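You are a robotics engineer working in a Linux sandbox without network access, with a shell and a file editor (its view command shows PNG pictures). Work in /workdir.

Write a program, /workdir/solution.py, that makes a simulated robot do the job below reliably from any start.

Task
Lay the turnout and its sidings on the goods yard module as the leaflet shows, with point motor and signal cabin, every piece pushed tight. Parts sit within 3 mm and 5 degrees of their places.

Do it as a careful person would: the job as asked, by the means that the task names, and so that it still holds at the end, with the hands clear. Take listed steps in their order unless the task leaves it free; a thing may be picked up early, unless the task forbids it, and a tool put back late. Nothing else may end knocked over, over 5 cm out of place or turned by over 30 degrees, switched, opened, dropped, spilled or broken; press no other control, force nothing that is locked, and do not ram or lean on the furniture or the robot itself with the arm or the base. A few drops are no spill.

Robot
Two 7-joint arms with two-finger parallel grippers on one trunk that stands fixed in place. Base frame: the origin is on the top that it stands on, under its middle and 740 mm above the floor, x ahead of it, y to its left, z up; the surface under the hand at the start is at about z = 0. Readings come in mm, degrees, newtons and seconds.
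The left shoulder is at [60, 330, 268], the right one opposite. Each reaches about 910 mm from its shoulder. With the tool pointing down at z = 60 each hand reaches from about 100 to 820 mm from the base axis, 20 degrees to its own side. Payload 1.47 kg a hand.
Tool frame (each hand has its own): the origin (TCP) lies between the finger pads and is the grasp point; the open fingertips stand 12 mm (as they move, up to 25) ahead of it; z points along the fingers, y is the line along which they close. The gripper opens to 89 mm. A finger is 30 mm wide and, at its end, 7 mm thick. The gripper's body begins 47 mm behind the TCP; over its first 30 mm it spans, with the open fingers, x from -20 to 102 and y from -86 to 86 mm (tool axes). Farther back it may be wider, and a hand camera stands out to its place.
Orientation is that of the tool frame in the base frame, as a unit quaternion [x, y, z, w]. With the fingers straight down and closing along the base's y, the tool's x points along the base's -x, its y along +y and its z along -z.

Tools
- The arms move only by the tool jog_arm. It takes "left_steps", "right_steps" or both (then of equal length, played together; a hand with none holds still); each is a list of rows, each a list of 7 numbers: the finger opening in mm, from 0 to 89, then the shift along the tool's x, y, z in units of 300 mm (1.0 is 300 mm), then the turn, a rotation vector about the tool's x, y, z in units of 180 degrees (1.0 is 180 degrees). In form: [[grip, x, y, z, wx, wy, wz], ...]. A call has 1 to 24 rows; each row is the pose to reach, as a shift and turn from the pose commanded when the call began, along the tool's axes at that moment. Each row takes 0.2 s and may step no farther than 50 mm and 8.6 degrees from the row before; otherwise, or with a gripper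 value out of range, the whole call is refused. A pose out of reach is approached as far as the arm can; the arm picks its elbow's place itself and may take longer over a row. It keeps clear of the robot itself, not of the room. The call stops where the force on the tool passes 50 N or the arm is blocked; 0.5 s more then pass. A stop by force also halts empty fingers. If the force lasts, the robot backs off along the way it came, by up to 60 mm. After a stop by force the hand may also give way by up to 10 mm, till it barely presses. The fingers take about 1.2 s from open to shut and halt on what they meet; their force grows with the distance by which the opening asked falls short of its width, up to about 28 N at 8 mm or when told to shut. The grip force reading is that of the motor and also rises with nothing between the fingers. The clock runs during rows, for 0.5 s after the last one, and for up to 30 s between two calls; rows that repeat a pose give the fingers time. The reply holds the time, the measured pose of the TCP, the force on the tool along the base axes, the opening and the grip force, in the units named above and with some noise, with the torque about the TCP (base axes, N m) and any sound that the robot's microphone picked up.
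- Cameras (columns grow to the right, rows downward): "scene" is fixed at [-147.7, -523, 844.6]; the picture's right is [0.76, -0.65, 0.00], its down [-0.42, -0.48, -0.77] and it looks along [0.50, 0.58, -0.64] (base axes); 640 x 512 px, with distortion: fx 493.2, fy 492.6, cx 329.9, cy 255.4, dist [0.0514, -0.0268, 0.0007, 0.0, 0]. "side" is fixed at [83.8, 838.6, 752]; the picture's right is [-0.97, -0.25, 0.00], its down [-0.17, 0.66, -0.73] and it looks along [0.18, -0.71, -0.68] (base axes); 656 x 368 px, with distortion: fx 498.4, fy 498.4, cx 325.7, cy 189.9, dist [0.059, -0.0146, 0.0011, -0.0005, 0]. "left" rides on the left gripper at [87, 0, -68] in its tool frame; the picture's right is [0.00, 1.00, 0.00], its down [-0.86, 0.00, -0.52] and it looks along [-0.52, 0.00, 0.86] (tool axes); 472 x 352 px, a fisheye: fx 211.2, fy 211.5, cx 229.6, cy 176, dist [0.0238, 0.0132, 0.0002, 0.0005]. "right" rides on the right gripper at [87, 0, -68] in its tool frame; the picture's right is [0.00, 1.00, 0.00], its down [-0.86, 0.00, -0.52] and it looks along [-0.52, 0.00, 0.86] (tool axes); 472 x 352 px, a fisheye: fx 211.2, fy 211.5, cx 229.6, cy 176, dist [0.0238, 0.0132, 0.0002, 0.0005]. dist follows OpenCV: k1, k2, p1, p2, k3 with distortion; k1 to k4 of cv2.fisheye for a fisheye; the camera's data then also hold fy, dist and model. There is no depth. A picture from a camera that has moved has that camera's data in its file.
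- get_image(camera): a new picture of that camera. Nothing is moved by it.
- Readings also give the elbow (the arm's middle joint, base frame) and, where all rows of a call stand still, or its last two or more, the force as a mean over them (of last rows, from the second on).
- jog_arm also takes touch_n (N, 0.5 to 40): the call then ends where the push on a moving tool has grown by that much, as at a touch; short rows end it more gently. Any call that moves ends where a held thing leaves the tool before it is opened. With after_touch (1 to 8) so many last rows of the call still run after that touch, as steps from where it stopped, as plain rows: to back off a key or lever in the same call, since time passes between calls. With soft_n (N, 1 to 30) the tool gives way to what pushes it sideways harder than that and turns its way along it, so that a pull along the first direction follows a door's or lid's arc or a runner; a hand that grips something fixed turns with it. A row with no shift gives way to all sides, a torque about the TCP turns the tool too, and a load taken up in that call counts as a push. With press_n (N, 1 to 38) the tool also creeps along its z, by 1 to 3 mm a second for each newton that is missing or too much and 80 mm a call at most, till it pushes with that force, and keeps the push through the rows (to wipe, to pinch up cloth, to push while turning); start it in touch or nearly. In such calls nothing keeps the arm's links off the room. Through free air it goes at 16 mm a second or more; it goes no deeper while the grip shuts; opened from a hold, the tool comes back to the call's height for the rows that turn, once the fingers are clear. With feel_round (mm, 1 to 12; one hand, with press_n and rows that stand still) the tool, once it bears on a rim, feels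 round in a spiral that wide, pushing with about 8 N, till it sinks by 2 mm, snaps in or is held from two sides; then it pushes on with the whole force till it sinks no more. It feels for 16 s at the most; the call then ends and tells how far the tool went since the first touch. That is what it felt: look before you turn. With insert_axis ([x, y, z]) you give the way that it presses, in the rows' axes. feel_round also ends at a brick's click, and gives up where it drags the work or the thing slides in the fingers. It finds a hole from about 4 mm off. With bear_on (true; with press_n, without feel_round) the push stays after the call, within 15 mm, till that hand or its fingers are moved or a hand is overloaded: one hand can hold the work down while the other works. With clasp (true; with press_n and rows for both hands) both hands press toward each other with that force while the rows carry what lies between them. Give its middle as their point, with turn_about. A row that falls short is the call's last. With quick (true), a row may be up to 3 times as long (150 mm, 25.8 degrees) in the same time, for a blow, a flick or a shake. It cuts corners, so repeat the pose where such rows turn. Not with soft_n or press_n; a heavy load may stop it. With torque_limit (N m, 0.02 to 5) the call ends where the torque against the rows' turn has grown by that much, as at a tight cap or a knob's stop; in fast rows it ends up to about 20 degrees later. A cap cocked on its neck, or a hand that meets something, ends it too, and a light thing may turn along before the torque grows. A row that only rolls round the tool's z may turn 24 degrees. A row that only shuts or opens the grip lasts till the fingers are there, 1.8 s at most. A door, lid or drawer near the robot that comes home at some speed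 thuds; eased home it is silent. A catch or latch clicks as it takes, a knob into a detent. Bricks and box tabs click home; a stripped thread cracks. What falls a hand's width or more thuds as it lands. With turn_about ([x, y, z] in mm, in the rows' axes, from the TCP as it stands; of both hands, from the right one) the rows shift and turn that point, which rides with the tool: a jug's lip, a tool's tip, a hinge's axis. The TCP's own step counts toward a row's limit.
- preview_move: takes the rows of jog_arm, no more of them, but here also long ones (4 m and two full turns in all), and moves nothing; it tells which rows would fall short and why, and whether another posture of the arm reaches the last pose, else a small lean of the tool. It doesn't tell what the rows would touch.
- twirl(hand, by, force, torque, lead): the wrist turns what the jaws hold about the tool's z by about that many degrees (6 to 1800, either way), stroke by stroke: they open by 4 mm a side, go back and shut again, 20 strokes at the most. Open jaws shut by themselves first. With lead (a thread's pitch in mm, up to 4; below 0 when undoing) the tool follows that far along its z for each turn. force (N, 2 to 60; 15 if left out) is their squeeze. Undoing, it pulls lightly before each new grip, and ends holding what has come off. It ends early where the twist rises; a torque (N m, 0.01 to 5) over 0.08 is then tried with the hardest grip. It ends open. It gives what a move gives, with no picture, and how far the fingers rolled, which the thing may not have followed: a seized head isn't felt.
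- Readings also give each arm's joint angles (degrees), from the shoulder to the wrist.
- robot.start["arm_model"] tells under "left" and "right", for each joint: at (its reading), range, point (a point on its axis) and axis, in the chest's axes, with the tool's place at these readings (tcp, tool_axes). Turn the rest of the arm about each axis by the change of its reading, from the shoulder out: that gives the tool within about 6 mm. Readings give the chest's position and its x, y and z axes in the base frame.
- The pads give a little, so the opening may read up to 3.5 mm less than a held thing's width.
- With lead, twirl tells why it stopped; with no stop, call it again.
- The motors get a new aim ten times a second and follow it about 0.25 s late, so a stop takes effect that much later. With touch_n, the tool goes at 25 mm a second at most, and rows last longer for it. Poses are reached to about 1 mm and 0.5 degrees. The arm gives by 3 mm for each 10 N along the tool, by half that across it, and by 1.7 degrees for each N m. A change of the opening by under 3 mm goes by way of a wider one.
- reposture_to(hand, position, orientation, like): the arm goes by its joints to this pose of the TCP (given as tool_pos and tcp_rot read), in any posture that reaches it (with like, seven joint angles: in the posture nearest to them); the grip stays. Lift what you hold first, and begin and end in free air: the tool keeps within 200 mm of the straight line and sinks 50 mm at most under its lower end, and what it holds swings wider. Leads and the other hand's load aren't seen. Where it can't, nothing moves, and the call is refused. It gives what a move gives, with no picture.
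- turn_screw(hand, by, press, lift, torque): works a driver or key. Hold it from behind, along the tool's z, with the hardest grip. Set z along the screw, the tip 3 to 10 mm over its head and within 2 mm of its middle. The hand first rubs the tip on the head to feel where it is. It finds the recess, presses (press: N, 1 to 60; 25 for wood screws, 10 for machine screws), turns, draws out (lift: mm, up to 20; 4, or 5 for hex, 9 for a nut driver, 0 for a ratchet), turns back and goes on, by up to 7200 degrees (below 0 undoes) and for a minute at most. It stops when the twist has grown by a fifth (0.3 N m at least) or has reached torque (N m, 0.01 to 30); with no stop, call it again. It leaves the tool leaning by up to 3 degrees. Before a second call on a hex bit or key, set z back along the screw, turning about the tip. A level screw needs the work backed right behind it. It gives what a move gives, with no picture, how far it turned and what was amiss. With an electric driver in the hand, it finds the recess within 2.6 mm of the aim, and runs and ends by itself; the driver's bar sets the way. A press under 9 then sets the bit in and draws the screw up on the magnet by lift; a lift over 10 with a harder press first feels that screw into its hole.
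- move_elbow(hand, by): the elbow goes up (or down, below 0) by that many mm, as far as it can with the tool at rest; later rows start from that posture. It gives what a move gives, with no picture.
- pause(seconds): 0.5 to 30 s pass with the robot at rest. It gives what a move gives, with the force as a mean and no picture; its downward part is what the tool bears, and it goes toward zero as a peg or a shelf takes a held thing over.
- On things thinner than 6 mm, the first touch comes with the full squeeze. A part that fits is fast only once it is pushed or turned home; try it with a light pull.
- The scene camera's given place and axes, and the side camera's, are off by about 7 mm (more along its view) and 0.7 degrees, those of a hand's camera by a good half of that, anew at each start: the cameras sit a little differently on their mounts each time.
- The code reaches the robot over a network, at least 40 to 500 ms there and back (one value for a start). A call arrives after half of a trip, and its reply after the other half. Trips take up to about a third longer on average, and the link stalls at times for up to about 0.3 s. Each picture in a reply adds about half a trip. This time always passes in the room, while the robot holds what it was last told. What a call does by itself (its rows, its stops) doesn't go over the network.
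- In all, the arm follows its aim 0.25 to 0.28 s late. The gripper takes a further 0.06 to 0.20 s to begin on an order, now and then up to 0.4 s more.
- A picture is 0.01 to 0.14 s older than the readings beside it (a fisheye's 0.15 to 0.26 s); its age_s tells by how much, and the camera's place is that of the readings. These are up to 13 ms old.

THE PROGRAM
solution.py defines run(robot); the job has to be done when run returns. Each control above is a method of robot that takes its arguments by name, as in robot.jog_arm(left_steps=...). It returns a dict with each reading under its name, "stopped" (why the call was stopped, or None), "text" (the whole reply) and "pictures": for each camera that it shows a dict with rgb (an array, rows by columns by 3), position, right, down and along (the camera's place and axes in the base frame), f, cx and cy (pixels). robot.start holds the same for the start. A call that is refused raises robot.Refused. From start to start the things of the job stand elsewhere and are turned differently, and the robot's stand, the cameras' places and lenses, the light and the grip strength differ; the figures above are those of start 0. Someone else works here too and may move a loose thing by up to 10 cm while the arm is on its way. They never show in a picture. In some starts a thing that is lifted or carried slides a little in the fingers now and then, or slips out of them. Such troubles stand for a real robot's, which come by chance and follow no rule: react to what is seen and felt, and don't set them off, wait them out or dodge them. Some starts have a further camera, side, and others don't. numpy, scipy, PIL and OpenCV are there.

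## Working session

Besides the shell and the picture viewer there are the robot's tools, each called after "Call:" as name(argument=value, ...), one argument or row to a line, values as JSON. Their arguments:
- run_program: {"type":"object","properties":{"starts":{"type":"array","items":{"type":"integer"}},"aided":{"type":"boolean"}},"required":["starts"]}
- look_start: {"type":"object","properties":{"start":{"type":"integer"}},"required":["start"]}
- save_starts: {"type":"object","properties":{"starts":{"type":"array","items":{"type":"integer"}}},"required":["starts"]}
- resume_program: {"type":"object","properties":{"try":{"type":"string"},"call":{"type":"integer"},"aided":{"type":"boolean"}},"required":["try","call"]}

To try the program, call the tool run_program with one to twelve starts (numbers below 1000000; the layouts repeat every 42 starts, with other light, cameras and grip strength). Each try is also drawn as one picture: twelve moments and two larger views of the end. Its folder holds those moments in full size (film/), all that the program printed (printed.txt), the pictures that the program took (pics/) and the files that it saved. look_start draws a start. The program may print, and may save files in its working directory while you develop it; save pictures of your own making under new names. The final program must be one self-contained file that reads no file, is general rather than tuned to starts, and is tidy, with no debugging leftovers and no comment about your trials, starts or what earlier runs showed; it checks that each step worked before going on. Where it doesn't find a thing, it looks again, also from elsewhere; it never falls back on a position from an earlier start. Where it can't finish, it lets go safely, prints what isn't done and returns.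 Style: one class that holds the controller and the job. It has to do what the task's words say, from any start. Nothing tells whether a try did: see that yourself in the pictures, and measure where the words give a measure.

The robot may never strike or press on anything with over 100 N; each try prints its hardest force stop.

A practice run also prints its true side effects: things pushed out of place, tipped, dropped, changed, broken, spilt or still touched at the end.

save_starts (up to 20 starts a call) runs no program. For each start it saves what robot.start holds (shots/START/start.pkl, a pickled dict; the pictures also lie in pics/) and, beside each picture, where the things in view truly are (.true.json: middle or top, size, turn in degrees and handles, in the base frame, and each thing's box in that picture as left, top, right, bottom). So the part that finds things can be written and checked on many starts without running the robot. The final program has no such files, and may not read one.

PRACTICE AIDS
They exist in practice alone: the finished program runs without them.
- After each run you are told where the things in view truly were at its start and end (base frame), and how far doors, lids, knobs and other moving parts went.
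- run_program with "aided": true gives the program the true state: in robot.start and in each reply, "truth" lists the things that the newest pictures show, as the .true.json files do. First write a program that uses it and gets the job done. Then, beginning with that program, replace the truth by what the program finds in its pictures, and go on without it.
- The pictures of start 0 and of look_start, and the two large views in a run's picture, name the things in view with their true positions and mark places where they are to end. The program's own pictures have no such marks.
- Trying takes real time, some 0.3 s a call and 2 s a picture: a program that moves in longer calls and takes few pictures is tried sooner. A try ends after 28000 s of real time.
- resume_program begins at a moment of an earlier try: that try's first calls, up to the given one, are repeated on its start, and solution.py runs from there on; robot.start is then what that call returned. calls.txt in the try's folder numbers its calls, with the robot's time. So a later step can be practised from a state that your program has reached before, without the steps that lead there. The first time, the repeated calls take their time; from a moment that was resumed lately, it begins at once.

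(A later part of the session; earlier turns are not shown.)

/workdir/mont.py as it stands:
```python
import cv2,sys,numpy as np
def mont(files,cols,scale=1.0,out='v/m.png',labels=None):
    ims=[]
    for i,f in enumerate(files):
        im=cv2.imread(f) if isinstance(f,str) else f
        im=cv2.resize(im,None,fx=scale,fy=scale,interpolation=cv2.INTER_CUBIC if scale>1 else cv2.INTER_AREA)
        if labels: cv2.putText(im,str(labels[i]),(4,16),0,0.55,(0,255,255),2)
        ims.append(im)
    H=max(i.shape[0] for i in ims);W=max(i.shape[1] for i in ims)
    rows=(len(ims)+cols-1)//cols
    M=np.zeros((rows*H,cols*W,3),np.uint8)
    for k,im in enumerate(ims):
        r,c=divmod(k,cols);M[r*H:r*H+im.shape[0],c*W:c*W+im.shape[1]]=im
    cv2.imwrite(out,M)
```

View /workdir/v/m.png

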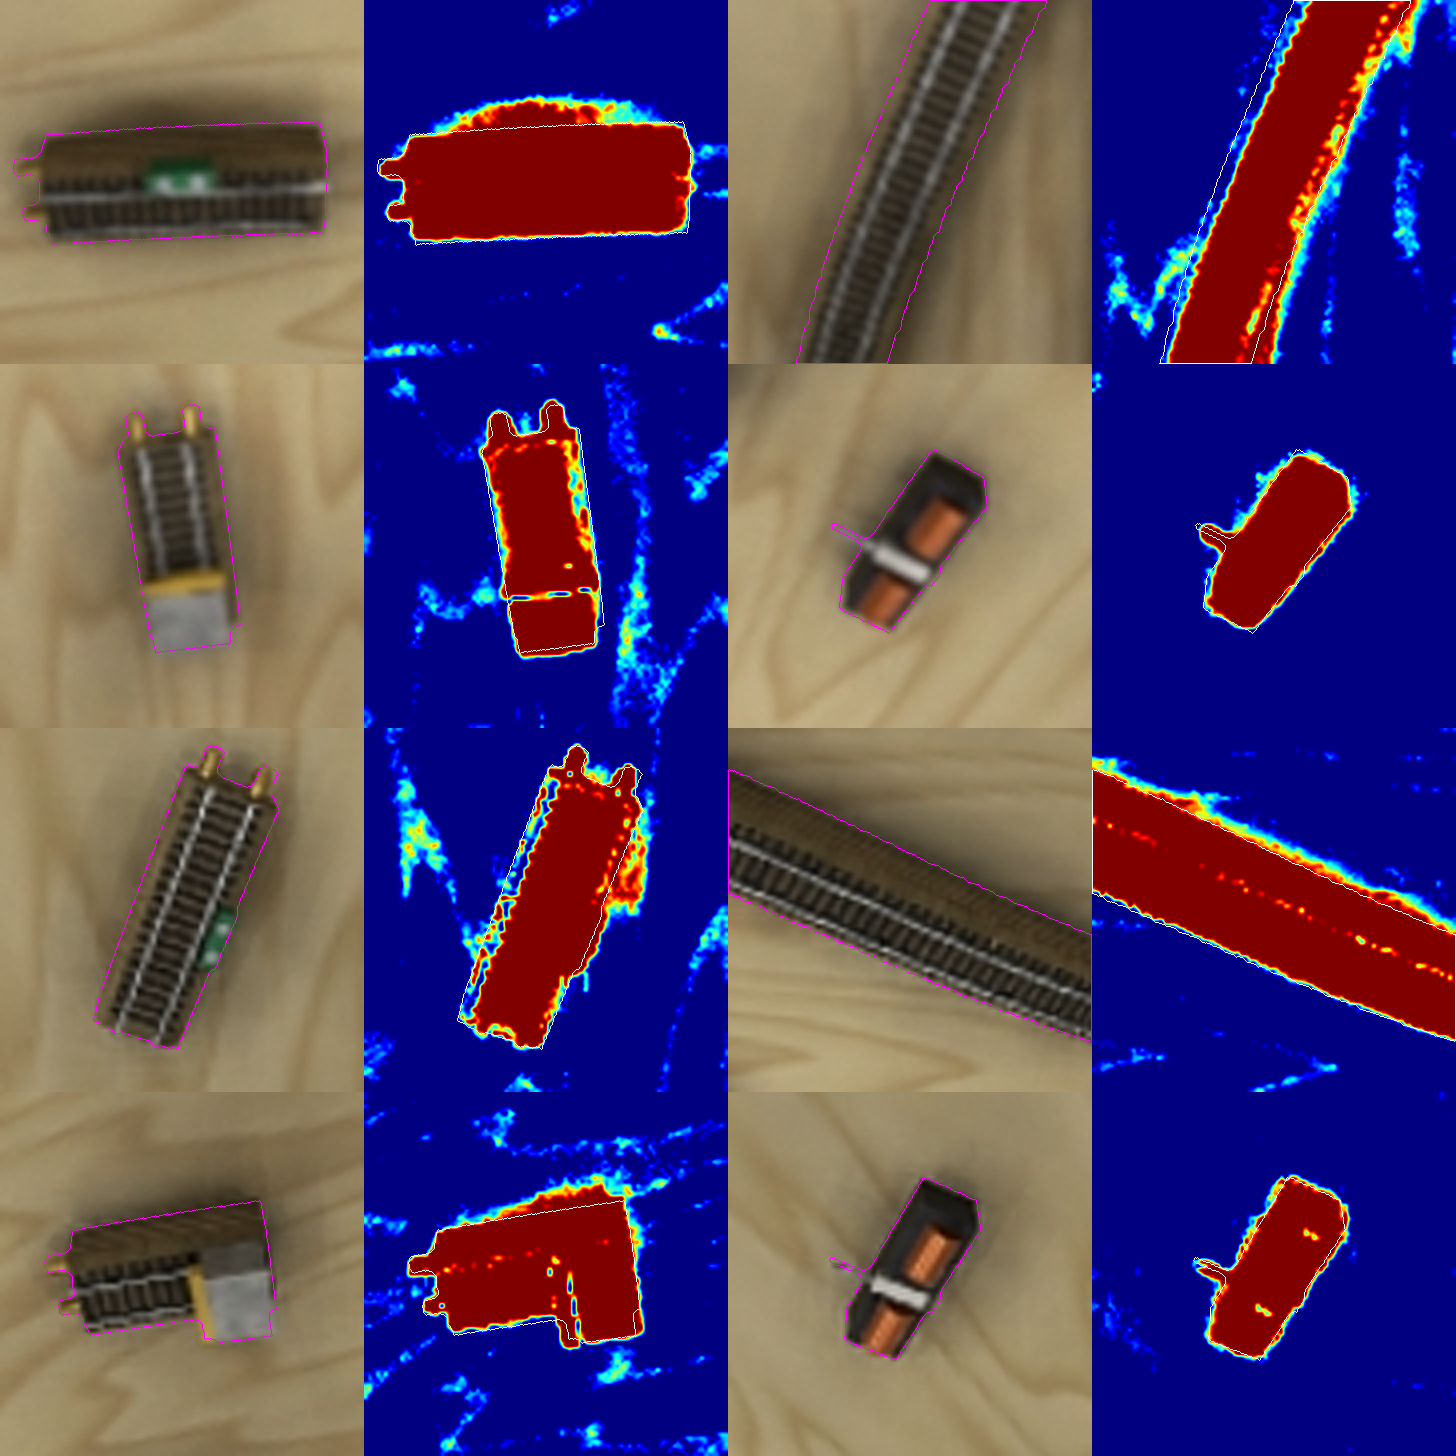

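```bash
cd /workdir && ls && cat build.py && cat src/a_head.py src/class.txt src/b_models.py
```

```text
am1.py
ba.py
boardfit.py
build.py
cal6.py
calib.py
col.pkl
exp1.py
exp10.py
exp2.py
exp3.py
exp4.py
exp5.py
exp6.py
exp7.py
exp8.py
exp9.py
fitcol.py
fix.pkl
fix2.pkl
kin.py
lay.py
lib0.py
lib1.py
lib2.py
meas.py
models.py
mont.py
off.py
pegs.py
pics
runs
shots
show.py
solution.py
src
start0
train.py
v
vis.py
yard.py
import glob,sys,os
def source(extra=''):
    fs=sorted(glob.glob('/workdir/src/[a-y]_*.py'));t=open(fs[0]).read().replace('#COLOURS\n',open('/workdir/src/colours.txt').read())
    return t+open('/workdir/src/class.txt').read()+''.join(open(f).read() for f in fs[1:])+extra
def load():
    import types;m=types.ModuleType('yard');open('/workdir/yard.py','w').write(source());exec(compile(source(),'/workdir/yard.py','exec'),m.__dict__);return m
if __name__=='__main__':
    open('/workdir/solution.py','w').write(source(''.join(open(f).read() for f in sys.argv[1:])))
"""Lays the goods yard module with the left arm: six track pieces, point motor, signal cabin.

Lengths are in mm, angles in degrees, poses are 4 x 4 matrices in the robot's base frame.
The board's frame has its origin under its middle, x towards its far edge and y towards its
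fixed stub. Each part's own frame has these same axes once the part is in its place; a track
piece has its origin under the middle of the end that carries the pins.
"""
import itertools
from types import SimpleNamespace

import cv2
import numpy as np
from scipy.optimize import least_squares
from scipy.spatial.transform import Rotation

# The leaflet's steps in order, each with the part's place on the board.
PLACES = {
    'feeder': (16, 240.5),
    'turnout': (16, 176.5),
    'level crossing': (16, -61.5),
    'red buffer stop': (16, -117.5),
    'curve': (-11.1, -61.5),
    'concrete buffer stop': (-28, -201.5),
    'point motor': (49, 160.7),
    'signal cabin': (-32, 205.1),
}
TRACK_LENGTH = {'stub': 44, 'feeder': 64, 'turnout': 238, 'level crossing': 56,
                'red buffer stop': 46, 'curve': 140, 'concrete buffer stop': 46}
BRANCH_SLOPE = 1 / 6
PIN_LENGTH = 7
BOARD = np.array([62, 285, 12])  # half width, half length, thickness
SCREWS = [(x, y, 12.2) for x in (-52, 52) for y in (-275, 275)]
PEGS = [(x, y + side, 14.3) for x, y in (PLACES['point motor'], PLACES['signal cabin'])
        for side in (-11, 11)]
VOXEL = 0.5

#COLOURS
MATERIALS = list(COLOURS)

# The height map covers this corner and so many cells of 1 mm.
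MAP_CORNER, MAP_SIZE = np.array([-200, -500]), (950, 1500)
FINGERS_DOWN = np.diag([-1., 1., -1., 1.])


class Trouble(Exception):
    """A step did not go as planned."""


def pose_of(shift=(0, 0, 0), turn=(0, 0, 0)):
    """Pose, or stack of poses, from a shift and a rotation vector."""
    shift, turn = np.broadcast_arrays(np.asarray(shift, float), np.asarray(turn, float))
    pose = np.zeros(shift.shape[:-1] + (4, 4))
    rotation = Rotation.from_rotvec(np.radians(turn).reshape(-1, 3)).as_matrix()
    pose[..., :3, :3] = rotation.reshape(shift.shape + (3,))
    pose[..., :3, 3], pose[..., 3, 3] = shift, 1
    return pose


def turn_of(pose):
    return Rotation.from_matrix(pose[..., :3, :3]).as_rotvec(degrees=True)


def yawed(angle):
    return pose_of(turn=np.multiply.outer(angle, (0, 0, 1)))


def raised(pose, height):
    return pose_of((0, 0, height)) @ pose


def apply(pose, points):
    return points @ np.swapaxes(pose[..., :3, :3], -1, -2) + pose[..., None, :3, 3]


def length(vectors):
    return np.linalg.norm(vectors, axis=-1)


def grid(*axes):
    return np.stack(np.meshgrid(*axes, indexing='ij'), -1)


def disc(radius):
    return cv2.getStructuringElement(cv2.MORPH_ELLIPSE, (2 * radius + 1,) * 2)


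class YardBuilder:
    """Finds the board and the parts with the left hand's camera and fits the parts in order."""

    # ---------------------------------------------------------------- models of the parts

    @staticmethod
    def track_middle(name, run):
        """Sideways offset of the turnout's branch, or of the curve, so far from the pins."""
        if name == 'turnout':
            return -np.interp(run, [0, 30, 64, 104, 144, 238], [0, 0.6, 2.8, 6.2, 12, 27.2])
        if name == 'curve':
            return -BRANCH_SLOPE * (run - np.maximum(run - 66, 0) ** 2 / 148)
        return 0 * run

    def carve(self, name):
        """The part as a block of voxels that hold their material, and that block's corner."""
        size = TRACK_LENGTH.get(name, 22)
        corner = np.array([-41, -size - 2, -1])
        axes = [np.arange(low + VOXEL / 2, high, VOXEL) for low, high in zip(corner, (16, 24, 47))]
        x, y, z = np.meshgrid(*axes, indexing='ij', sparse=True)
        voxels = np.zeros([len(axis) for axis in axes], np.uint8)

        def paint(material, where):
            voxels[np.broadcast_to(where, voxels.shape)] = MATERIALS.index(material)

        def span(value, low, high):
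            return (value > low) & (value < high)

        if name == 'point motor':
            paint('black', (abs(x) < 7) & (abs(y) < 21) & span(z, 0, 14))
            paint('copper', (np.hypot(x, z - 14) < 4) & span(abs(y), 4.5, 17.5))
            paint('rod', span(x, -20, 0) & (abs(y) < 0.5) & span(z, 15, 16))
            paint('steel', (abs(x) < 7) & (abs(y) < 2) & span(z, 14, 17))
        elif name == 'signal cabin':
            walls = (abs(x) < 12) & (abs(y) < 20)
            panes = (x < -11) & (abs(y) < 18.5) & (abs(abs(y) % 6.3 - 3.15) < 2.4)
            panes = panes | (abs(y) > 19) & (span(x, -10, -5) | span(x, -3.5, 1.5))
            door = (x < -11) & span(y, 8, 14)
            paint('brick', walls & span(z, 0, 18))
            paint('cream', walls & span(z, 19, 36))
            paint('window', walls & (span(z, 18, 19) | panes & span(z, 26, 34.5)
                                     | door & span(z, 0, 13)))
            eaves = np.minimum(14 - abs(x), 22 - abs(y))
            paint('roof', (eaves > 0) & span(z, 36, 37 + eaves * 8 / 14))
        else:
            near = self.track_middle(name, -y)
            far = near if name == 'curve' else 0 * y
            run = -y - BRANCH_SLOPE * x if name == 'curve' else -y
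            body = (run > 0) & (-y < size)
            across = np.minimum(abs(x - near), abs(x - far))
            rails = (abs(abs(x - near) - 5) < 0.5) | (abs(abs(x - far) - 5) < 0.5)
            paint('block', body & span(x, near - 11, far + 11) & span(z, 0, 14.5))
            paint('track', body & (z > 14) & ((across < 8.5) & (z < 15.5) | rails & (z < 17)))
            if name != 'stub':
                radius = np.minimum(1.8, run + PIN_LENGTH + 1.2)
                paint('brass', span(run, -PIN_LENGTH, 0) & (np.hypot(across - 6.5, z - 7) < radius))
            if name == 'feeder':
                paint('green', span(x, 7, 11) & span(run, 25, 39) & span(z, 14.5, 19.5))
            elif name == 'level crossing':
                paint('deck', (abs(x) < 10.5) & span(run, 15, 41) & span(z, 14.5, 17))
            elif name == 'red buffer stop':
                paint('red', (abs(x) < 9) & span(run, 26, 29.5) & span(z, 21, 26.5))
            elif name == 'concrete buffer stop':
                paint('concrete', (abs(x) < 8.5) & span(run, 31, 44) & span(z, 14.5, 28))
                paint('yellow', (abs(x) < 9) & span(run, 28.5, 31) & span(z, 20.5, 25.5))
        return voxels, corner

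    def model(self, name):
        """The part's surface as patches of three sizes; a row is place, area vector, material."""
        voxels, corner = self.carve(name)
        skins = {1: [], 2: [], 7: []}
        for axis, sign in itertools.product(range(3), (1, -1)):
            faces = np.argwhere((voxels > 0) & (np.roll(voxels, -sign, axis) == 0))
            normal = sign * np.eye(3)[axis]
            places, material = corner + (faces + 0.5 + normal / 2) * VOXEL, voxels[tuple(faces.T)]
            for cell, rows in skins.items():
                key = ((places - corner) // cell).astype(int) @ [1 << 24, 1 << 15, 1 << 6] + material
                _, first, patch, count = np.unique(key, True, True, True)
                middles = np.stack([np.bincount(patch, value) / count for value in places.T], 1)
                rows.append(np.c_[middles, np.outer(count * VOXEL ** 2, normal), material[first]])
        fine, medium, coarse = (np.vstack(rows) for rows in skins.values())
        solid = corner + (np.argwhere(voxels) + 0.5) * VOXEL
        return SimpleNamespace(name=name, voxels=voxels, corner=corner, fine=fine, medium=medium,
                               coarse=coarse, middle=solid.mean(0), pose=None, seated=False)
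```

```bash
cd /workdir && cat src/c_camera.py src/d_find.py && cat src/colours.txt
```

```text
    # ---------------------------------------------------------------- the hand's camera

    def pixels(self, points):
        """Where points given in the camera's frame appear in its fisheye picture."""
        radius = np.hypot(points[..., 0], points[..., 1]) + 1e-6
        angle = np.arctan2(radius, points[..., 2])
        square, (k1, k2, k3, k4) = angle * angle, map(float, self.lens['dist'])
        scale = angle * (1 + square * (k1 + square * (k2 + square * (k3 + square * k4)))) / radius
        return np.stack([points[..., 0] * scale * self.lens['f'] + self.lens['cx'],
                         points[..., 1] * scale * self.lens['fy'] + self.lens['cy']], -1)

    def project(self, view, points):
        camera = view.tool @ self.mount
        return self.pixels((points - camera[:3, 3]) @ camera[:3, :3])

    def eye(self, view):
        return (view.tool @ self.mount)[:3, 3]

    def sample(self, view, image, points):
        """The image's values at a two-dimensional array of points in the room."""
        where = self.project(view, points).astype(np.float32)
        return cv2.remap(image, where, None, cv2.INTER_LINEAR)

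    def make_view(self, rgb, tool, opening):
        """A picture as brightness and two tints, with the hand's state when it was taken."""
        red, green, blue = np.log(rgb.astype(np.float32) + 8).transpose(2, 0, 1)
        colour = np.dstack([green, red - blue, green - (red + blue) / 2])
        view = SimpleNamespace(tool=tool, opening=opening, colour=colour, odds=None)
        self.mark_clear(view)
        return view

    def mark_clear(self, view):
        """Marks the pixels that show neither the hand nor the rim of the lens."""
        rows, columns = np.indices(view.colour.shape[:2])
        down, right = (rows - self.lens['cy']) / self.lens['f'], (columns - self.lens['cx']) / self.lens['f']
        clear = ((np.hypot(down, right) < 1) & (down < 0.55)).astype(np.uint8)
        for low, high in self.finger_boxes(view.opening):
            corners = apply(np.linalg.inv(self.mount), grid(*np.linspace(low, high, 4).T))
            outline = cv2.convexHull(self.pixels(corners).reshape(-1, 2).astype(np.int32))
            cv2.fillConvexPoly(clear, outline, 0)
        view.clear = cv2.erode(clear, disc(2)).astype(np.float32)

    def relative_colour(self, view):
        """The picture with the table's tint and the local light level taken out."""
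        colour = view.colour - np.float32([0, *self.table_tint])
        light, tint, green = cv2.resize(colour, None, fx=0.25, fy=0.25,
                                        interpolation=cv2.INTER_AREA).transpose(2, 0, 1)
        ground = (abs(tint + 0.08) < 0.17) & (abs(green + 0.02) < 0.06) & (view.clear[::4, ::4] > 0)
        level = overall = np.percentile(light[ground] if ground.any() else light, 65)
        for _ in range(3):
            weight = (ground & (light > level - 0.22)).astype(np.float32)
            level = ((cv2.GaussianBlur(weight * light, (0, 0), 6) + 0.01 * overall)
                     / (cv2.GaussianBlur(weight, (0, 0), 6) + 0.01))
        colour[..., 0] -= cv2.resize(level, colour.shape[1::-1])
        return colour

    def material_odds(self, view):
        """For each material and pixel, the log odds of that material against bare ground."""
        if view.odds is None:
            colour = self.relative_colour(view)
            fit = []
            for shades in COLOURS.values():
                fit.append(sum(share / np.prod(spread) / (
                    1 + (((colour - np.float32(mean)) / np.float32(spread)) ** 2).sum(-1) / 6) ** 4.5
                    for share, mean, spread in shades))
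            top = grid(np.linspace(-1, 1, 130), np.linspace(-1, 1, 600), [1]).reshape(-1, 3) * BOARD
            on_board = self.silhouette(view, apply(self.board, top))
            on_board = np.clip(cv2.blur(on_board, (5, 5)), 0.002, 0.998)
            ground = on_board * fit[1] + (1 - on_board) * fit[0]
            view.odds = np.clip(np.log((np.float32(fit) + 0.02) / (ground + 0.02)), -3, 3)
        return view.odds

    def silhouette(self, view, points):
        mask = np.zeros(view.clear.shape, np.float32)
        column, row = np.round(self.project(view, points)).astype(int).T
        inside = (row >= 0) & (row < mask.shape[0]) & (column >= 0) & (column < mask.shape[1])
        mask[row[inside], column[inside]] = 1
        return cv2.morphologyEx(mask, cv2.MORPH_CLOSE, np.ones((5, 5), np.uint8))

    def find_spot(self, view, point, sign, reach):
        """Pixel of a brass peg (sign 1) or a bluish screw (sign -1) near a point, or None."""
        steps = np.arange(-reach - 8, reach + 8.1, 0.5)
        offsets = grid(steps, steps, [0])[:, :, 0]
        ray = point - self.eye(view)
        if -ray[2] < 0.72 * length(ray) or self.sample(view, view.clear, point + offsets).min() < 1:
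            return None
        tint = sign * self.sample(view, view.colour, point + offsets)[..., 1]
        tint = cv2.GaussianBlur(tint, (0, 0), 2)
        ring = disc(14) - np.pad(disc(11), 3)
        contrast = (tint - cv2.dilate(tint, ring)) * (length(offsets) <= reach)
        peak = np.unravel_index(contrast.argmax(), contrast.shape)
        if contrast[peak] < 0.03:
            return None
        distance = length(offsets - offsets[peak])
        tint -= np.median(tint[(distance > 5.5) & (distance < 7)])
        weight = np.clip(tint / tint[peak] - 0.25, 0, 0.4) * (distance < 5.5)
        return self.project(view, point + np.tensordot(weight, offsets) / weight.sum())

    def find_table_tint(self, views):
        patch = grid(np.arange(130, 300, 3), np.arange(-100, 350, 3), [0])[:, :, 0]
        self.table_tint = np.median(np.vstack([
            self.sample(view, view.colour, patch)[self.sample(view, view.clear, patch) == 1]
            for view in views]), 0)[1:]

    def find_board(self, views):
        """Rough pose of the board, from a rectangle of its colour seen from above."""
        plan = grid(np.arange(150, 650, 2), np.arange(-450, 950, 2), [BOARD[2]])[:, :, 0]
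        total = weights = 1e-3
        for view in views:
            tint = cv2.GaussianBlur(view.colour, (0, 0), 1)[..., 1:] - self.table_tint
            alike = np.exp(-(((tint - COLOURS['board'][0][1][1:]) / (0.07, 0.04)) ** 2).sum(-1))
            rays = plan - self.eye(view)
            weight = self.sample(view, view.clear, plan) * (rays[..., 2] / length(rays)) ** 6
            total, weights = total + weight * self.sample(view, alike, plan), weights + weight
        evidence = np.float32(total / weights - 0.5) * (weights > 0.02)
        around = grid(np.arange(-190, 191, 2), np.arange(-310, 311, 2), [0])[:, :, 0]
        fits = []
        for yaw in np.arange(-20, 20.1, 0.5):
            outside = (abs(around @ yawed(yaw)[:3, :3]) - BOARD)[..., :2].max(-1)
            kernel = np.float32(np.clip(-outside, -1, 1) * (outside < 10))
            match = cv2.filter2D(evidence, -1, kernel / abs(kernel).sum(),
                                 borderType=cv2.BORDER_CONSTANT)
            fits.append((2 * match.max(), *plan.reshape(-1, 3)[match.argmax(), :2], yaw))
        quality, x, y, yaw = max(fits)
        self.board = pose_of((x, y, 0), (0, 0, yaw))
        return quality > 0.5

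    def calibrate(self, views):
        """Fits the board's pose and the camera's mount together to the screws and pegs."""
        marks, board, mount = np.array(SCREWS + PEGS), self.board, self.mount

        def misses(change):
            self.mount = mount @ pose_of(change[:3], change[3:6])
            self.board = board @ pose_of((*change[6:8], 0), (0, 0, change[8]))
            places = apply(self.board, marks)
            errors = [self.project(view, places[mark]) - pixel for view, mark, pixel in sightings]
            return np.concatenate(errors + [change[:3] / 20, change[3:6] / 2, change[6:] / 100])

        change = np.zeros(9)
        for reach in (11, 5, 3):
            sightings = [(view, mark, self.find_spot(view, place, 1 if mark >= len(SCREWS) else -1, reach))
                         for view in views for mark, place in enumerate(apply(self.board, marks))]
            sightings = [sighting for sighting in sightings if sighting[2] is not None]
            change = least_squares(misses, change, loss='soft_l1', f_scale=0.3).x
            errors = misses(change)
        for view in views:
            self.mark_clear(view)
        return len(sightings) >= 24 and np.median(abs(errors)) < 0.5

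    @staticmethod
    def fingertip(opening):
        """How far the fingertips stand ahead of the TCP; their links swing as they close."""
        return np.sqrt(55 ** 2 - (opening / 2 - 9) ** 2) - 29.7

    def finger_boxes(self, opening):
        """Pad, link and knuckle of both fingers as pairs of corners in the tool's frame."""
        tip, inner = self.fingertip(opening), opening / 2
        return [((-half, side * near, tip - top), (half, side * far, tip - bottom))
                for half, near, far, bottom, top in ((15, inner, inner + 7.5, 0, 38),
                                                     (16, inner + 2, inner + 22, 38, 53),
                                                     (18, inner + 4, inner + 40, 51, 75))
                for side in (1, -1)]

    # ---------------------------------------------------------------- finding the parts

    def evidence(self, view, part):
        """The view's material odds, blanked where the hand or another known part shows."""
        others = [apply(other.pose, other.fine[:, :3]) for other in self.parts.values()
                  if other is not part and other.pose is not None]
        taken = cv2.dilate(self.silhouette(view, np.vstack(others)), disc(1))
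        return self.material_odds(view) * (view.clear * (1 - taken))

    def visible(self, part, patches, pose, view):
        """Those patches that face the camera and are not hidden by the part itself."""
        rays = apply(np.linalg.inv(pose), self.eye(view)) - patches[:, :3]
        facing = (rays * patches[:, 3:6]).sum(1) > 0
        patches, rays = patches[facing], rays[facing] / length(rays[facing])[:, None]
        start = patches[:, :3] + 0.3 * np.sign(patches[:, 3:6]) - part.corner
        cells = (start + np.arange(0.5, 30, 0.8)[:, None, None] * rays) // VOXEL
        cells = np.clip(cells.astype(int), 0, np.array(part.voxels.shape) - 1)
        return patches[~part.voxels[tuple(cells.T)].any(1)]

    def support(self, view, odds, patches, poses):
        """Summed odds under the patches for each pose, and the pixels that they cover."""
        into_camera = np.float32(np.linalg.inv(view.tool @ self.mount) @ poses)
        patches = np.float32(patches)
        places = apply(into_camera, patches[:, :3])
        areas = patches[:, 3:6] @ np.swapaxes(into_camera[:, :3, :3], 1, 2)
        covered = np.maximum(-np.einsum('ijk,ijk->ij', places, areas), 0)
        covered *= self.lens['f'] ** 2 / np.einsum('ijk,ijk->ij', places, places) ** 1.5
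        where = self.pixels(places)
        height, width = view.clear.shape
        where = np.float32(np.clip(where, 0, (width - 1, height - 1)))
        counted = covered * cv2.remap(view.clear, where, None, cv2.INTER_NEAREST)
        where[..., 1] += height * patches[:, 6]
        found = cv2.remap(odds.reshape(-1, width), where, None, cv2.INTER_LINEAR)
        return (covered * found).sum(1), counted.sum(1)

    def refine(self, part, pose, sights, spread, frame=None, rough=False):
        """Best pose near a guess, given pairs of a view and its evidence.

        spread tells how far the part may be shifted along and turned about the frame's axes.
        """
        free, mean = np.flatnonzero(spread), np.zeros(6)
        covariance = np.diag(np.square(spread, dtype=float)[free])
        pivot = np.eye(4) if frame is None else frame.copy()
        pivot[:3, 3] = apply(pose, part.middle)[0]
        random = np.random.default_rng(0)

        def moved(change):
            return pivot @ pose_of(change[..., :3], change[..., 3:]) @ np.linalg.inv(pivot) @ pose

        def score(poses):
            return np.sum([self.support(view, odds, patches, poses)
                           for (view, odds), patches in zip(sights, shown)], 0)

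        long = len(part.fine) > 12000
        for skin in ([part.coarse] if rough else [part.medium, part.medium if long else part.fine]):
            shown = [self.visible(part, skin, moved(mean), view) for view, _ in sights]
            for _ in range(3 + 2 * len(free)):
                steps = np.zeros((6 * len(free), 6))
                steps[:, free] = random.multivariate_normal(0 * free, covariance, len(steps))
                steps = np.vstack([steps, -steps])
                best = steps[np.argsort(-score(moved(mean + steps))[0])[:2 * len(free)]]
                mean += best.mean(0)
                covariance = 0.55 * covariance + 0.45 * best[:, free].T @ best[:, free] / len(best)
        total, pixels = score(moved(mean)[None])[:, 0]
        return SimpleNamespace(pose=moved(mean), score=total, quality=total / (pixels + 50))

# Shades of each material: share, mean and spread of log brightness, red against blue and green
# against both, all relative to the bare table.
COLOURS = {
    'table': [(0.6, (-0.20, 0.02, -0.003), (0.16, 0.04, 0.012)),
              (0.4, (-0.02, -0.01, -0.002), (0.06, 0.02, 0.012))],
    'board': [(0.3, (-0.14, -0.18, -0.044), (0.11, 0.02, 0.012)),
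              (0.7, (0.02, -0.18, -0.043), (0.05, 0.02, 0.012))],
    'block': [(1, (-0.73, 0.13, 0.017), (0.23, 0.10, 0.023))],
    'track': [(0.6, (-0.86, -0.10, -0.030), (0.27, 0.09, 0.025)),
              (0.4, (-0.49, -0.26, -0.062), (0.23, 0.05, 0.012))],
    'brass': [(1, (-0.34, 0.24, 0.061), (0.24, 0.13, 0.038))],
    'green': [(1, (-0.58, -0.41, 0.252), (0.36, 0.17, 0.154))],
    'deck': [(1, (-0.11, -0.17, -0.039), (0.15, 0.05, 0.012))],
    'red': [(1, (-1.04, 0.43, -0.374), (0.35, 0.16, 0.102))],
    'yellow': [(1, (-0.19, 0.43, 0.146), (0.28, 0.21, 0.076))],
    'concrete': [(1, (-0.11, -0.30, -0.064), (0.18, 0.08, 0.017))],
    'black': [(1, (-1.09, -0.10, -0.061), (0.41, 0.16, 0.052))],
    'copper': [(1, (-0.66, 0.54, -0.107), (0.30, 0.21, 0.027))],
    'steel': [(1, (-0.04, -0.30, -0.071), (0.35, 0.06, 0.012))],
    'rod': [(1, (-0.20, -0.21, -0.053), (0.24, 0.09, 0.019))],
    'roof': [(1, (-0.63, -0.48, -0.096), (0.08, 0.05, 0.012))],
    'cream': [(1, (-0.33, -0.09, -0.020), (0.18, 0.05, 0.015))],
    'brick': [(1, (-1.36, 0.41, -0.165), (0.27, 0.18, 0.081))],
    'window': [(1, (-0.90, -0.07, -0.022), (0.26, 0.15, 0.030))],
}
```

```bash
cd /workdir && cat lib1.py lib2.py off.py show.py lay.py
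```

```text
class Y(X):
    def __init__(s,robot):
        super().__init__(robot); st=robot.start; s.k={}
        for h in('left','right'):
            m=st['arm_model'][h]; C=np.array(st['chest axes']).T; c=np.array(st['chest position'])
            ax=np.array(m['axis'])@C.T; ax/=np.linalg.norm(ax,axis=1)[:,None]
            s.k[h]=dict(at=np.array(m['at']),rng=np.array(m['range']),pt=np.array(m['point'])@C.T+c,ax=ax,tcp=C@np.array(m['tcp'])+c,R=Rot.from_matrix(C@np.array(m['tool_axes']).T).as_matrix())
    def fk(s,h,q):
        k=s.k[h];q=np.atleast_2d(q);n=len(q)
        Rs=Rot.from_rotvec((k['ax']*np.radians(q-k['at'])[...,None]).reshape(-1,3)).as_matrix().reshape(n,7,3,3)
        R=np.tile(np.eye(3),(n,1,1));t=np.zeros((n,3));P=[];A=[]
        for i in range(7):
            P.append(R@k['pt'][i]+t);A.append(R@k['ax'][i]);R=R@Rs[:,i];t=P[-1]-R@k['pt'][i]
        return R@k['tcp']+t,R@k['R'],np.stack(P,1),np.stack(A,1)
    def ik(s,h,p,R,allq=False):
        k=s.k[h];S=k['pt'][0];sg=k['ax'][0][2];W=np.array(p)-247*R[:,2]
        az=np.degrees(np.arctan2(W[1]-S[1],W[0]-S[0]))
        q=np.array([[sg*az-j3,j2,j3,140,0,50,j7] for j2,j3 in((-10,0),(-25,30),(-25,-30),(-40,60),(-40,-60)) for j7 in(-150,-60,60,150)],float)
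        lo,hi=k['rng'][:,0]+6,k['rng'][:,1]-6
        for it in range(30):
            t,Q,P,A=s.fk(h,q)
            e=np.c_[p-t,300*Rot.from_matrix(R@Q.transpose(0,2,1)).as_rotvec()]
            J=np.concatenate([np.cross(A,t[:,None]-P),300*A],2)
            dq=np.degrees((J@np.linalg.solve(J.transpose(0,2,1)@J+100*np.eye(6),e[...,None]))[...,0])
            dq*=np.minimum(1,25/np.abs(dq).max(1).clip(1e-9))[:,None]
            q=np.clip(q+dq,lo,hi)
        ok=np.linalg.norm(e,axis=1)<0.5
        if not ok.any(): return None
        q=q[ok];now=np.array(s.last[h+'_joint angles'])
        c=(q[:,2]/60)**2+(q[:,4]/40)**2+(np.maximum(0,-q[:,1]-40)/20)**2+(np.maximum(0,15-np.minimum(q-lo,hi-q))**2).sum(1)/200+np.abs(q-now).max(1)/400
        return q[np.argsort(c)] if allq else q[np.argmin(c)]
    def go(s,h,p,R,quiet=False):
        p=np.array(p,float);q=s.ik(h,p,R)
        if q is None: print('no ik',p); return False
        try: s.last=s.r.reposture_to(hand=h,position=p.tolist(),orientation=Rot.from_matrix(R).as_quat().tolist(),like=q.tolist())
        except s.r.Refused as e: print('refused',p,np.round(q),e); return False
        a,Q=s.pose(h)
        if not quiet and 0: print(h,'go',np.round(p,1),'err',np.round(a-p,2),np.round(Rot.from_matrix(Q@R.T).as_rotvec(degrees=True),2),'t',s.last['clock'],np.round(q),np.abs(q-s.last[h+'_joint angles']).max().round(1),s.last['stopped'])
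        return True
    def shot(s,cam,name):
        r=super().shot(cam,name)
        for k in s.last:
            if k.endswith(('_tool_pos','_tcp_rot','opening','angles')): s.shots[name][k]=s.last[k]
        return r
    def look(s,name,tgt,yaw,lean,dist,ray=(-0.52,0,0.86)):
        R=Rz(yaw)@Ry(lean)@DOWN
        cam=np.array(tgt,float)-R@np.array(ray)*dist
        p=cam-R@np.array([87,0,-68.])
        if s.go('left',p,R):
            s.last=s.r.pause(seconds=0.5); s.shot('left',name)
class Z(Y):
    def st(x,tag,ref=None):
        l=x.last;p,R=x.pose('left');ref=Rz(-90)@DOWN if ref is None else ref
        snd=[t for t in l['text'].split('\n') if not t.startswith(('left_','right_','chest','clock','left joints'))]
        print(tag,l['clock'],p,np.round(Rot.from_matrix(R@ref.T).as_rotvec(degrees=True),1),'F',l['left_wrist_force'],'T',l['left_torque'],'o',l['left_opening'],l['left_grasp_force'],snd)
    def rel(x,d,g,n=1,hold=2,**kw):
        R=x.pose('left')[1];v=R.T@np.array(d,float)/300
        x.jog('left',[[g,*(v*k/n),0,0,0] for k in range(1,n+1)]+[[g,*v,0,0,0]]*hold,**kw)
    def jog(s,h,rows,**kw):
        rows=[[float(v) for v in r] for r in rows]
        s.last=s.r.jog_arm(**{h+'_steps':rows},**kw); s.grip[h]=rows[-1][0]
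        return s.last
    def move(s,h,p,R,grip=None,step=40,**kw):
        for _ in range(4):
            rows=s.rows(h,p,R,grip,step)
            s.jog(h,rows[:24],**kw)
            if len(rows)<=24 or s.last['stopped']: break
    def st(x,tag,ref=None):
        l=x.last;p,R=x.pose('left');ref=Rz(-90)@DOWN if ref is None else ref
        snd=[t[:60] for t in l['text'].split('\n') if not t.startswith(('left_','right_','chest','clock','left joints'))]
        print(tag,p,np.round(Rot.from_matrix(R@ref.T).as_rotvec(degrees=True),1),'F',l['left_wrist_force'],'T',l['left_torque'],'o',l['left_opening'],l['left_grasp_force'],snd)
import build,pickle,numpy as np,cv2,time
from scipy.spatial.transform import Rotation as Rot
Y=build.load();globals().update({k:v for k,v in Y.__dict__.items() if not k.startswith('__')})
np.set_printoptions(suppress=True,linewidth=200)
TN=dict(zip(('feeder','turnout','level','red','curved','concrete','point','signal'),PLACES))
def toolpose(p): return pose_of(p['left_tool_pos'],Rot.from_quat(p['left_tcp_rot']).as_rotvec(degrees=True))
_models={}
def blank(p):
    import copy
    b=YardBuilder.__new__(YardBuilder);b.lens=p
    c=np.eye(4);c[:3]=np.array([p['right'],p['down'],p['along'],p['position']]).T
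    b.mount=np.linalg.inv(toolpose(p))@c;b.mount=pose_of(b.mount[:3,3],turn_of(b.mount))
    if not _models: _models.update({n:b.model(n) for n in [*PLACES,'stub']})
    b.parts={n:copy.copy(m) for n,m in _models.items()}
    return b
def views_of(b,S): return {k:b.make_view(p['rgb'],toolpose(p),p['left_opening']) for k,p in S.items() if p['model']=='fisheye'}
def truthpose(b,t):
    n=TN[t['name'].split()[0]];P=b.parts[n].fine[:,:3];c=(P.min(0)+P.max(0))/2
    T=pose_of([*t['centre'][:2],t['foot_top_z'][0]],(0,0,t['yaw']+(90 if n[:3] in('poi','sig') else 0)))
    return T@pose_of([-c[0],-c[1],0])
def truths(b,L): return {TN[t['name'].split()[0]]:truthpose(b,t) for t in L if t['name'].split()[0] in TN and 'cloth' not in t['name']}
def setup(s):
    S=pickle.load(open(f'runs/014_start{s}/shots.pkl','rb'));b=blank(S['s0']);V=views_of(b,S);sv=[V[f's{i}'] for i in range(6)]
    b.find_table_tint(sv);ok=b.find_board(sv);ok2=b.calibrate([v for k,v in V.items() if len(k)==2])
    T=truths(b,[t for p in S.values() for t in p['truth']])
    return b,S,V,T,(ok,ok2)
if __name__=='__main__':
    for s in (0,2,5,10,16,22):
        t=time.time();b,S,V,T,ok=setup(s);print(s,ok,b.board[:2,3].round(2),turn_of(b.board)[2].round(2),b.mount[:3,3].round(1),round(time.time()-t,1))
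    ims=[]
    for k in ('s3','red','l1'):
        im=S[k]['rgb'][...,::-1]*(0.5+0.5*V[k].clear[...,None]);im=np.ascontiguousarray(im.astype(np.uint8));im[V[k].clear==0,0]+=90;ims.append(im)
    S1=pickle.load(open('runs/013_start1/shots.pkl','rb'));b=blank(S1['end0']);V=views_of(b,S1)
    for k in ('point_closed','signal_closed','signal_above'):
        im=S1[k]['rgb'][...,::-1]*(1+0.*V[k].clear[...,None]);im=np.ascontiguousarray(im.astype(np.uint8));im[V[k].clear==0,0]+=60;ims.append(im)
    from mont import mont;mont(ims,3,1.2)
from off import *
from mont import mont
PAL=np.random.default_rng(3).integers(60,255,(20,3))
def panel(b,v,rgb,part,pose,h=45,s=4):
    u,w=b.project(v,apply(pose,part.middle)[0]).round().astype(int)
    cut=lambda im:cv2.resize(cv2.getRectSubPix(np.ascontiguousarray(im),(2*h+1,2*h+1),(float(u),float(w))),None,fx=s,fy=s,interpolation=cv2.INTER_CUBIC)
    a=np.clip(cut(rgb[...,::-1])*(150/np.percentile(rgb,70)),0,255).astype(np.uint8)
    ms=np.unique(part.fine[:,6]).astype(int);o=b.material_odds(v)[ms].max(0)
    c=cv2.applyColorMap(cut(((o+3)/6*255).astype(np.uint8)),cv2.COLORMAP_JET)
    p=b.visible(part,part.fine,pose,v);q=(b.project(v,apply(pose,p[:,:3]))-[u-h,w-h]+.5)*s-.5
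    lab=np.zeros(a.shape[:2],np.uint8)
    for (x,y),m in zip(q,p[:,6]): cv2.circle(lab,(int(round(x)),int(round(y))),1,1,-1)
    lab=cv2.erode(cv2.morphologyEx(lab,cv2.MORPH_CLOSE,disc(6)),disc(0));cs=cv2.findContours(lab,cv2.RETR_EXTERNAL,cv2.CHAIN_APPROX_NONE)[0]
    cv2.drawContours(a,cs,-1,(255,0,255),1);cv2.drawContours(c,cs,-1,(255,255,255),1)
    return np.hstack([a,c])
if __name__=='__main__':
    ims=[]
    for s in (2,16):
        b,S,V,T,ok=setup(s)
        for v in V.values(): b.mark_clear(v)
        for n,P in T.items(): b.parts[n].pose=P
        for k in ('feeder','curved','concrete','point'):
            part=b.parts[TN[k]];t=time.time();e=b.evidence(V[k],part);t1=time.time();f=b.refine(part,part.pose,[(V[k],e)],(1,1,0,0,0,1));print(t1-t,time.time()-t1)
            ims.append(panel(b,V[k],S[k]['rgb'],part,f.pose))
    mont(ims,2,1.0)
import json,glob,numpy as np,cv2
def things(s):
    T={}
    for f in glob.glob(f'shots/{s}/pics/*.true.json'):
        for t in json.load(open(f))['things']: T[(t['name'],round(t['centre'][0]),round(t['centre'][1]))]=t
    return [t for t in T.values() if 'size' in t and 'yaw' in t]
PN=('feeder','turnout','level','red buf','curved','concrete','point','signal')
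def rect(t):
    s=t['size'];w,l=(s[0],s[2]) if t['tilt']==90 else (s[0],s[1])
    a=np.radians(t['yaw']);R=np.array([[np.cos(a),-np.sin(a)],[np.sin(a),np.cos(a)]])
    return np.array([[-w,-l],[w,-l],[w,l],[-w,l]])/2@R.T+t['centre'][:2]
if __name__=='__main__':
  ims=[]
  for s in range(30):
    im=np.full((560,1000,3),255,np.uint8)
    f=lambda P:np.c_[780-P[:,1],560-P[:,0]].astype(np.int32)
    n=0
    for t in things(s):
        p=t['name'].startswith(PN);n+=p
        cv2.polylines(im,[f(rect(t))],True,(0,0,255) if p else (120,120,120),3)
        if p: cv2.putText(im,t['name'][:2],tuple(f(np.array([t['centre']]))[0].tolist()),0,1.0,(200,0,0),2)
    cv2.circle(im,(450,500),63,(0,0,0),2);cv2.circle(im,(780,560),50,(0,0,0),2)
    cv2.putText(im,f'{s} ({n})',(10,40),0,1.4,(0,0,0),3);cv2.rectangle(im,(0,0),(999,559),(0,0,0),2);ims.append(im)
  from mont import mont
  mont(ims,5,0.38)
```

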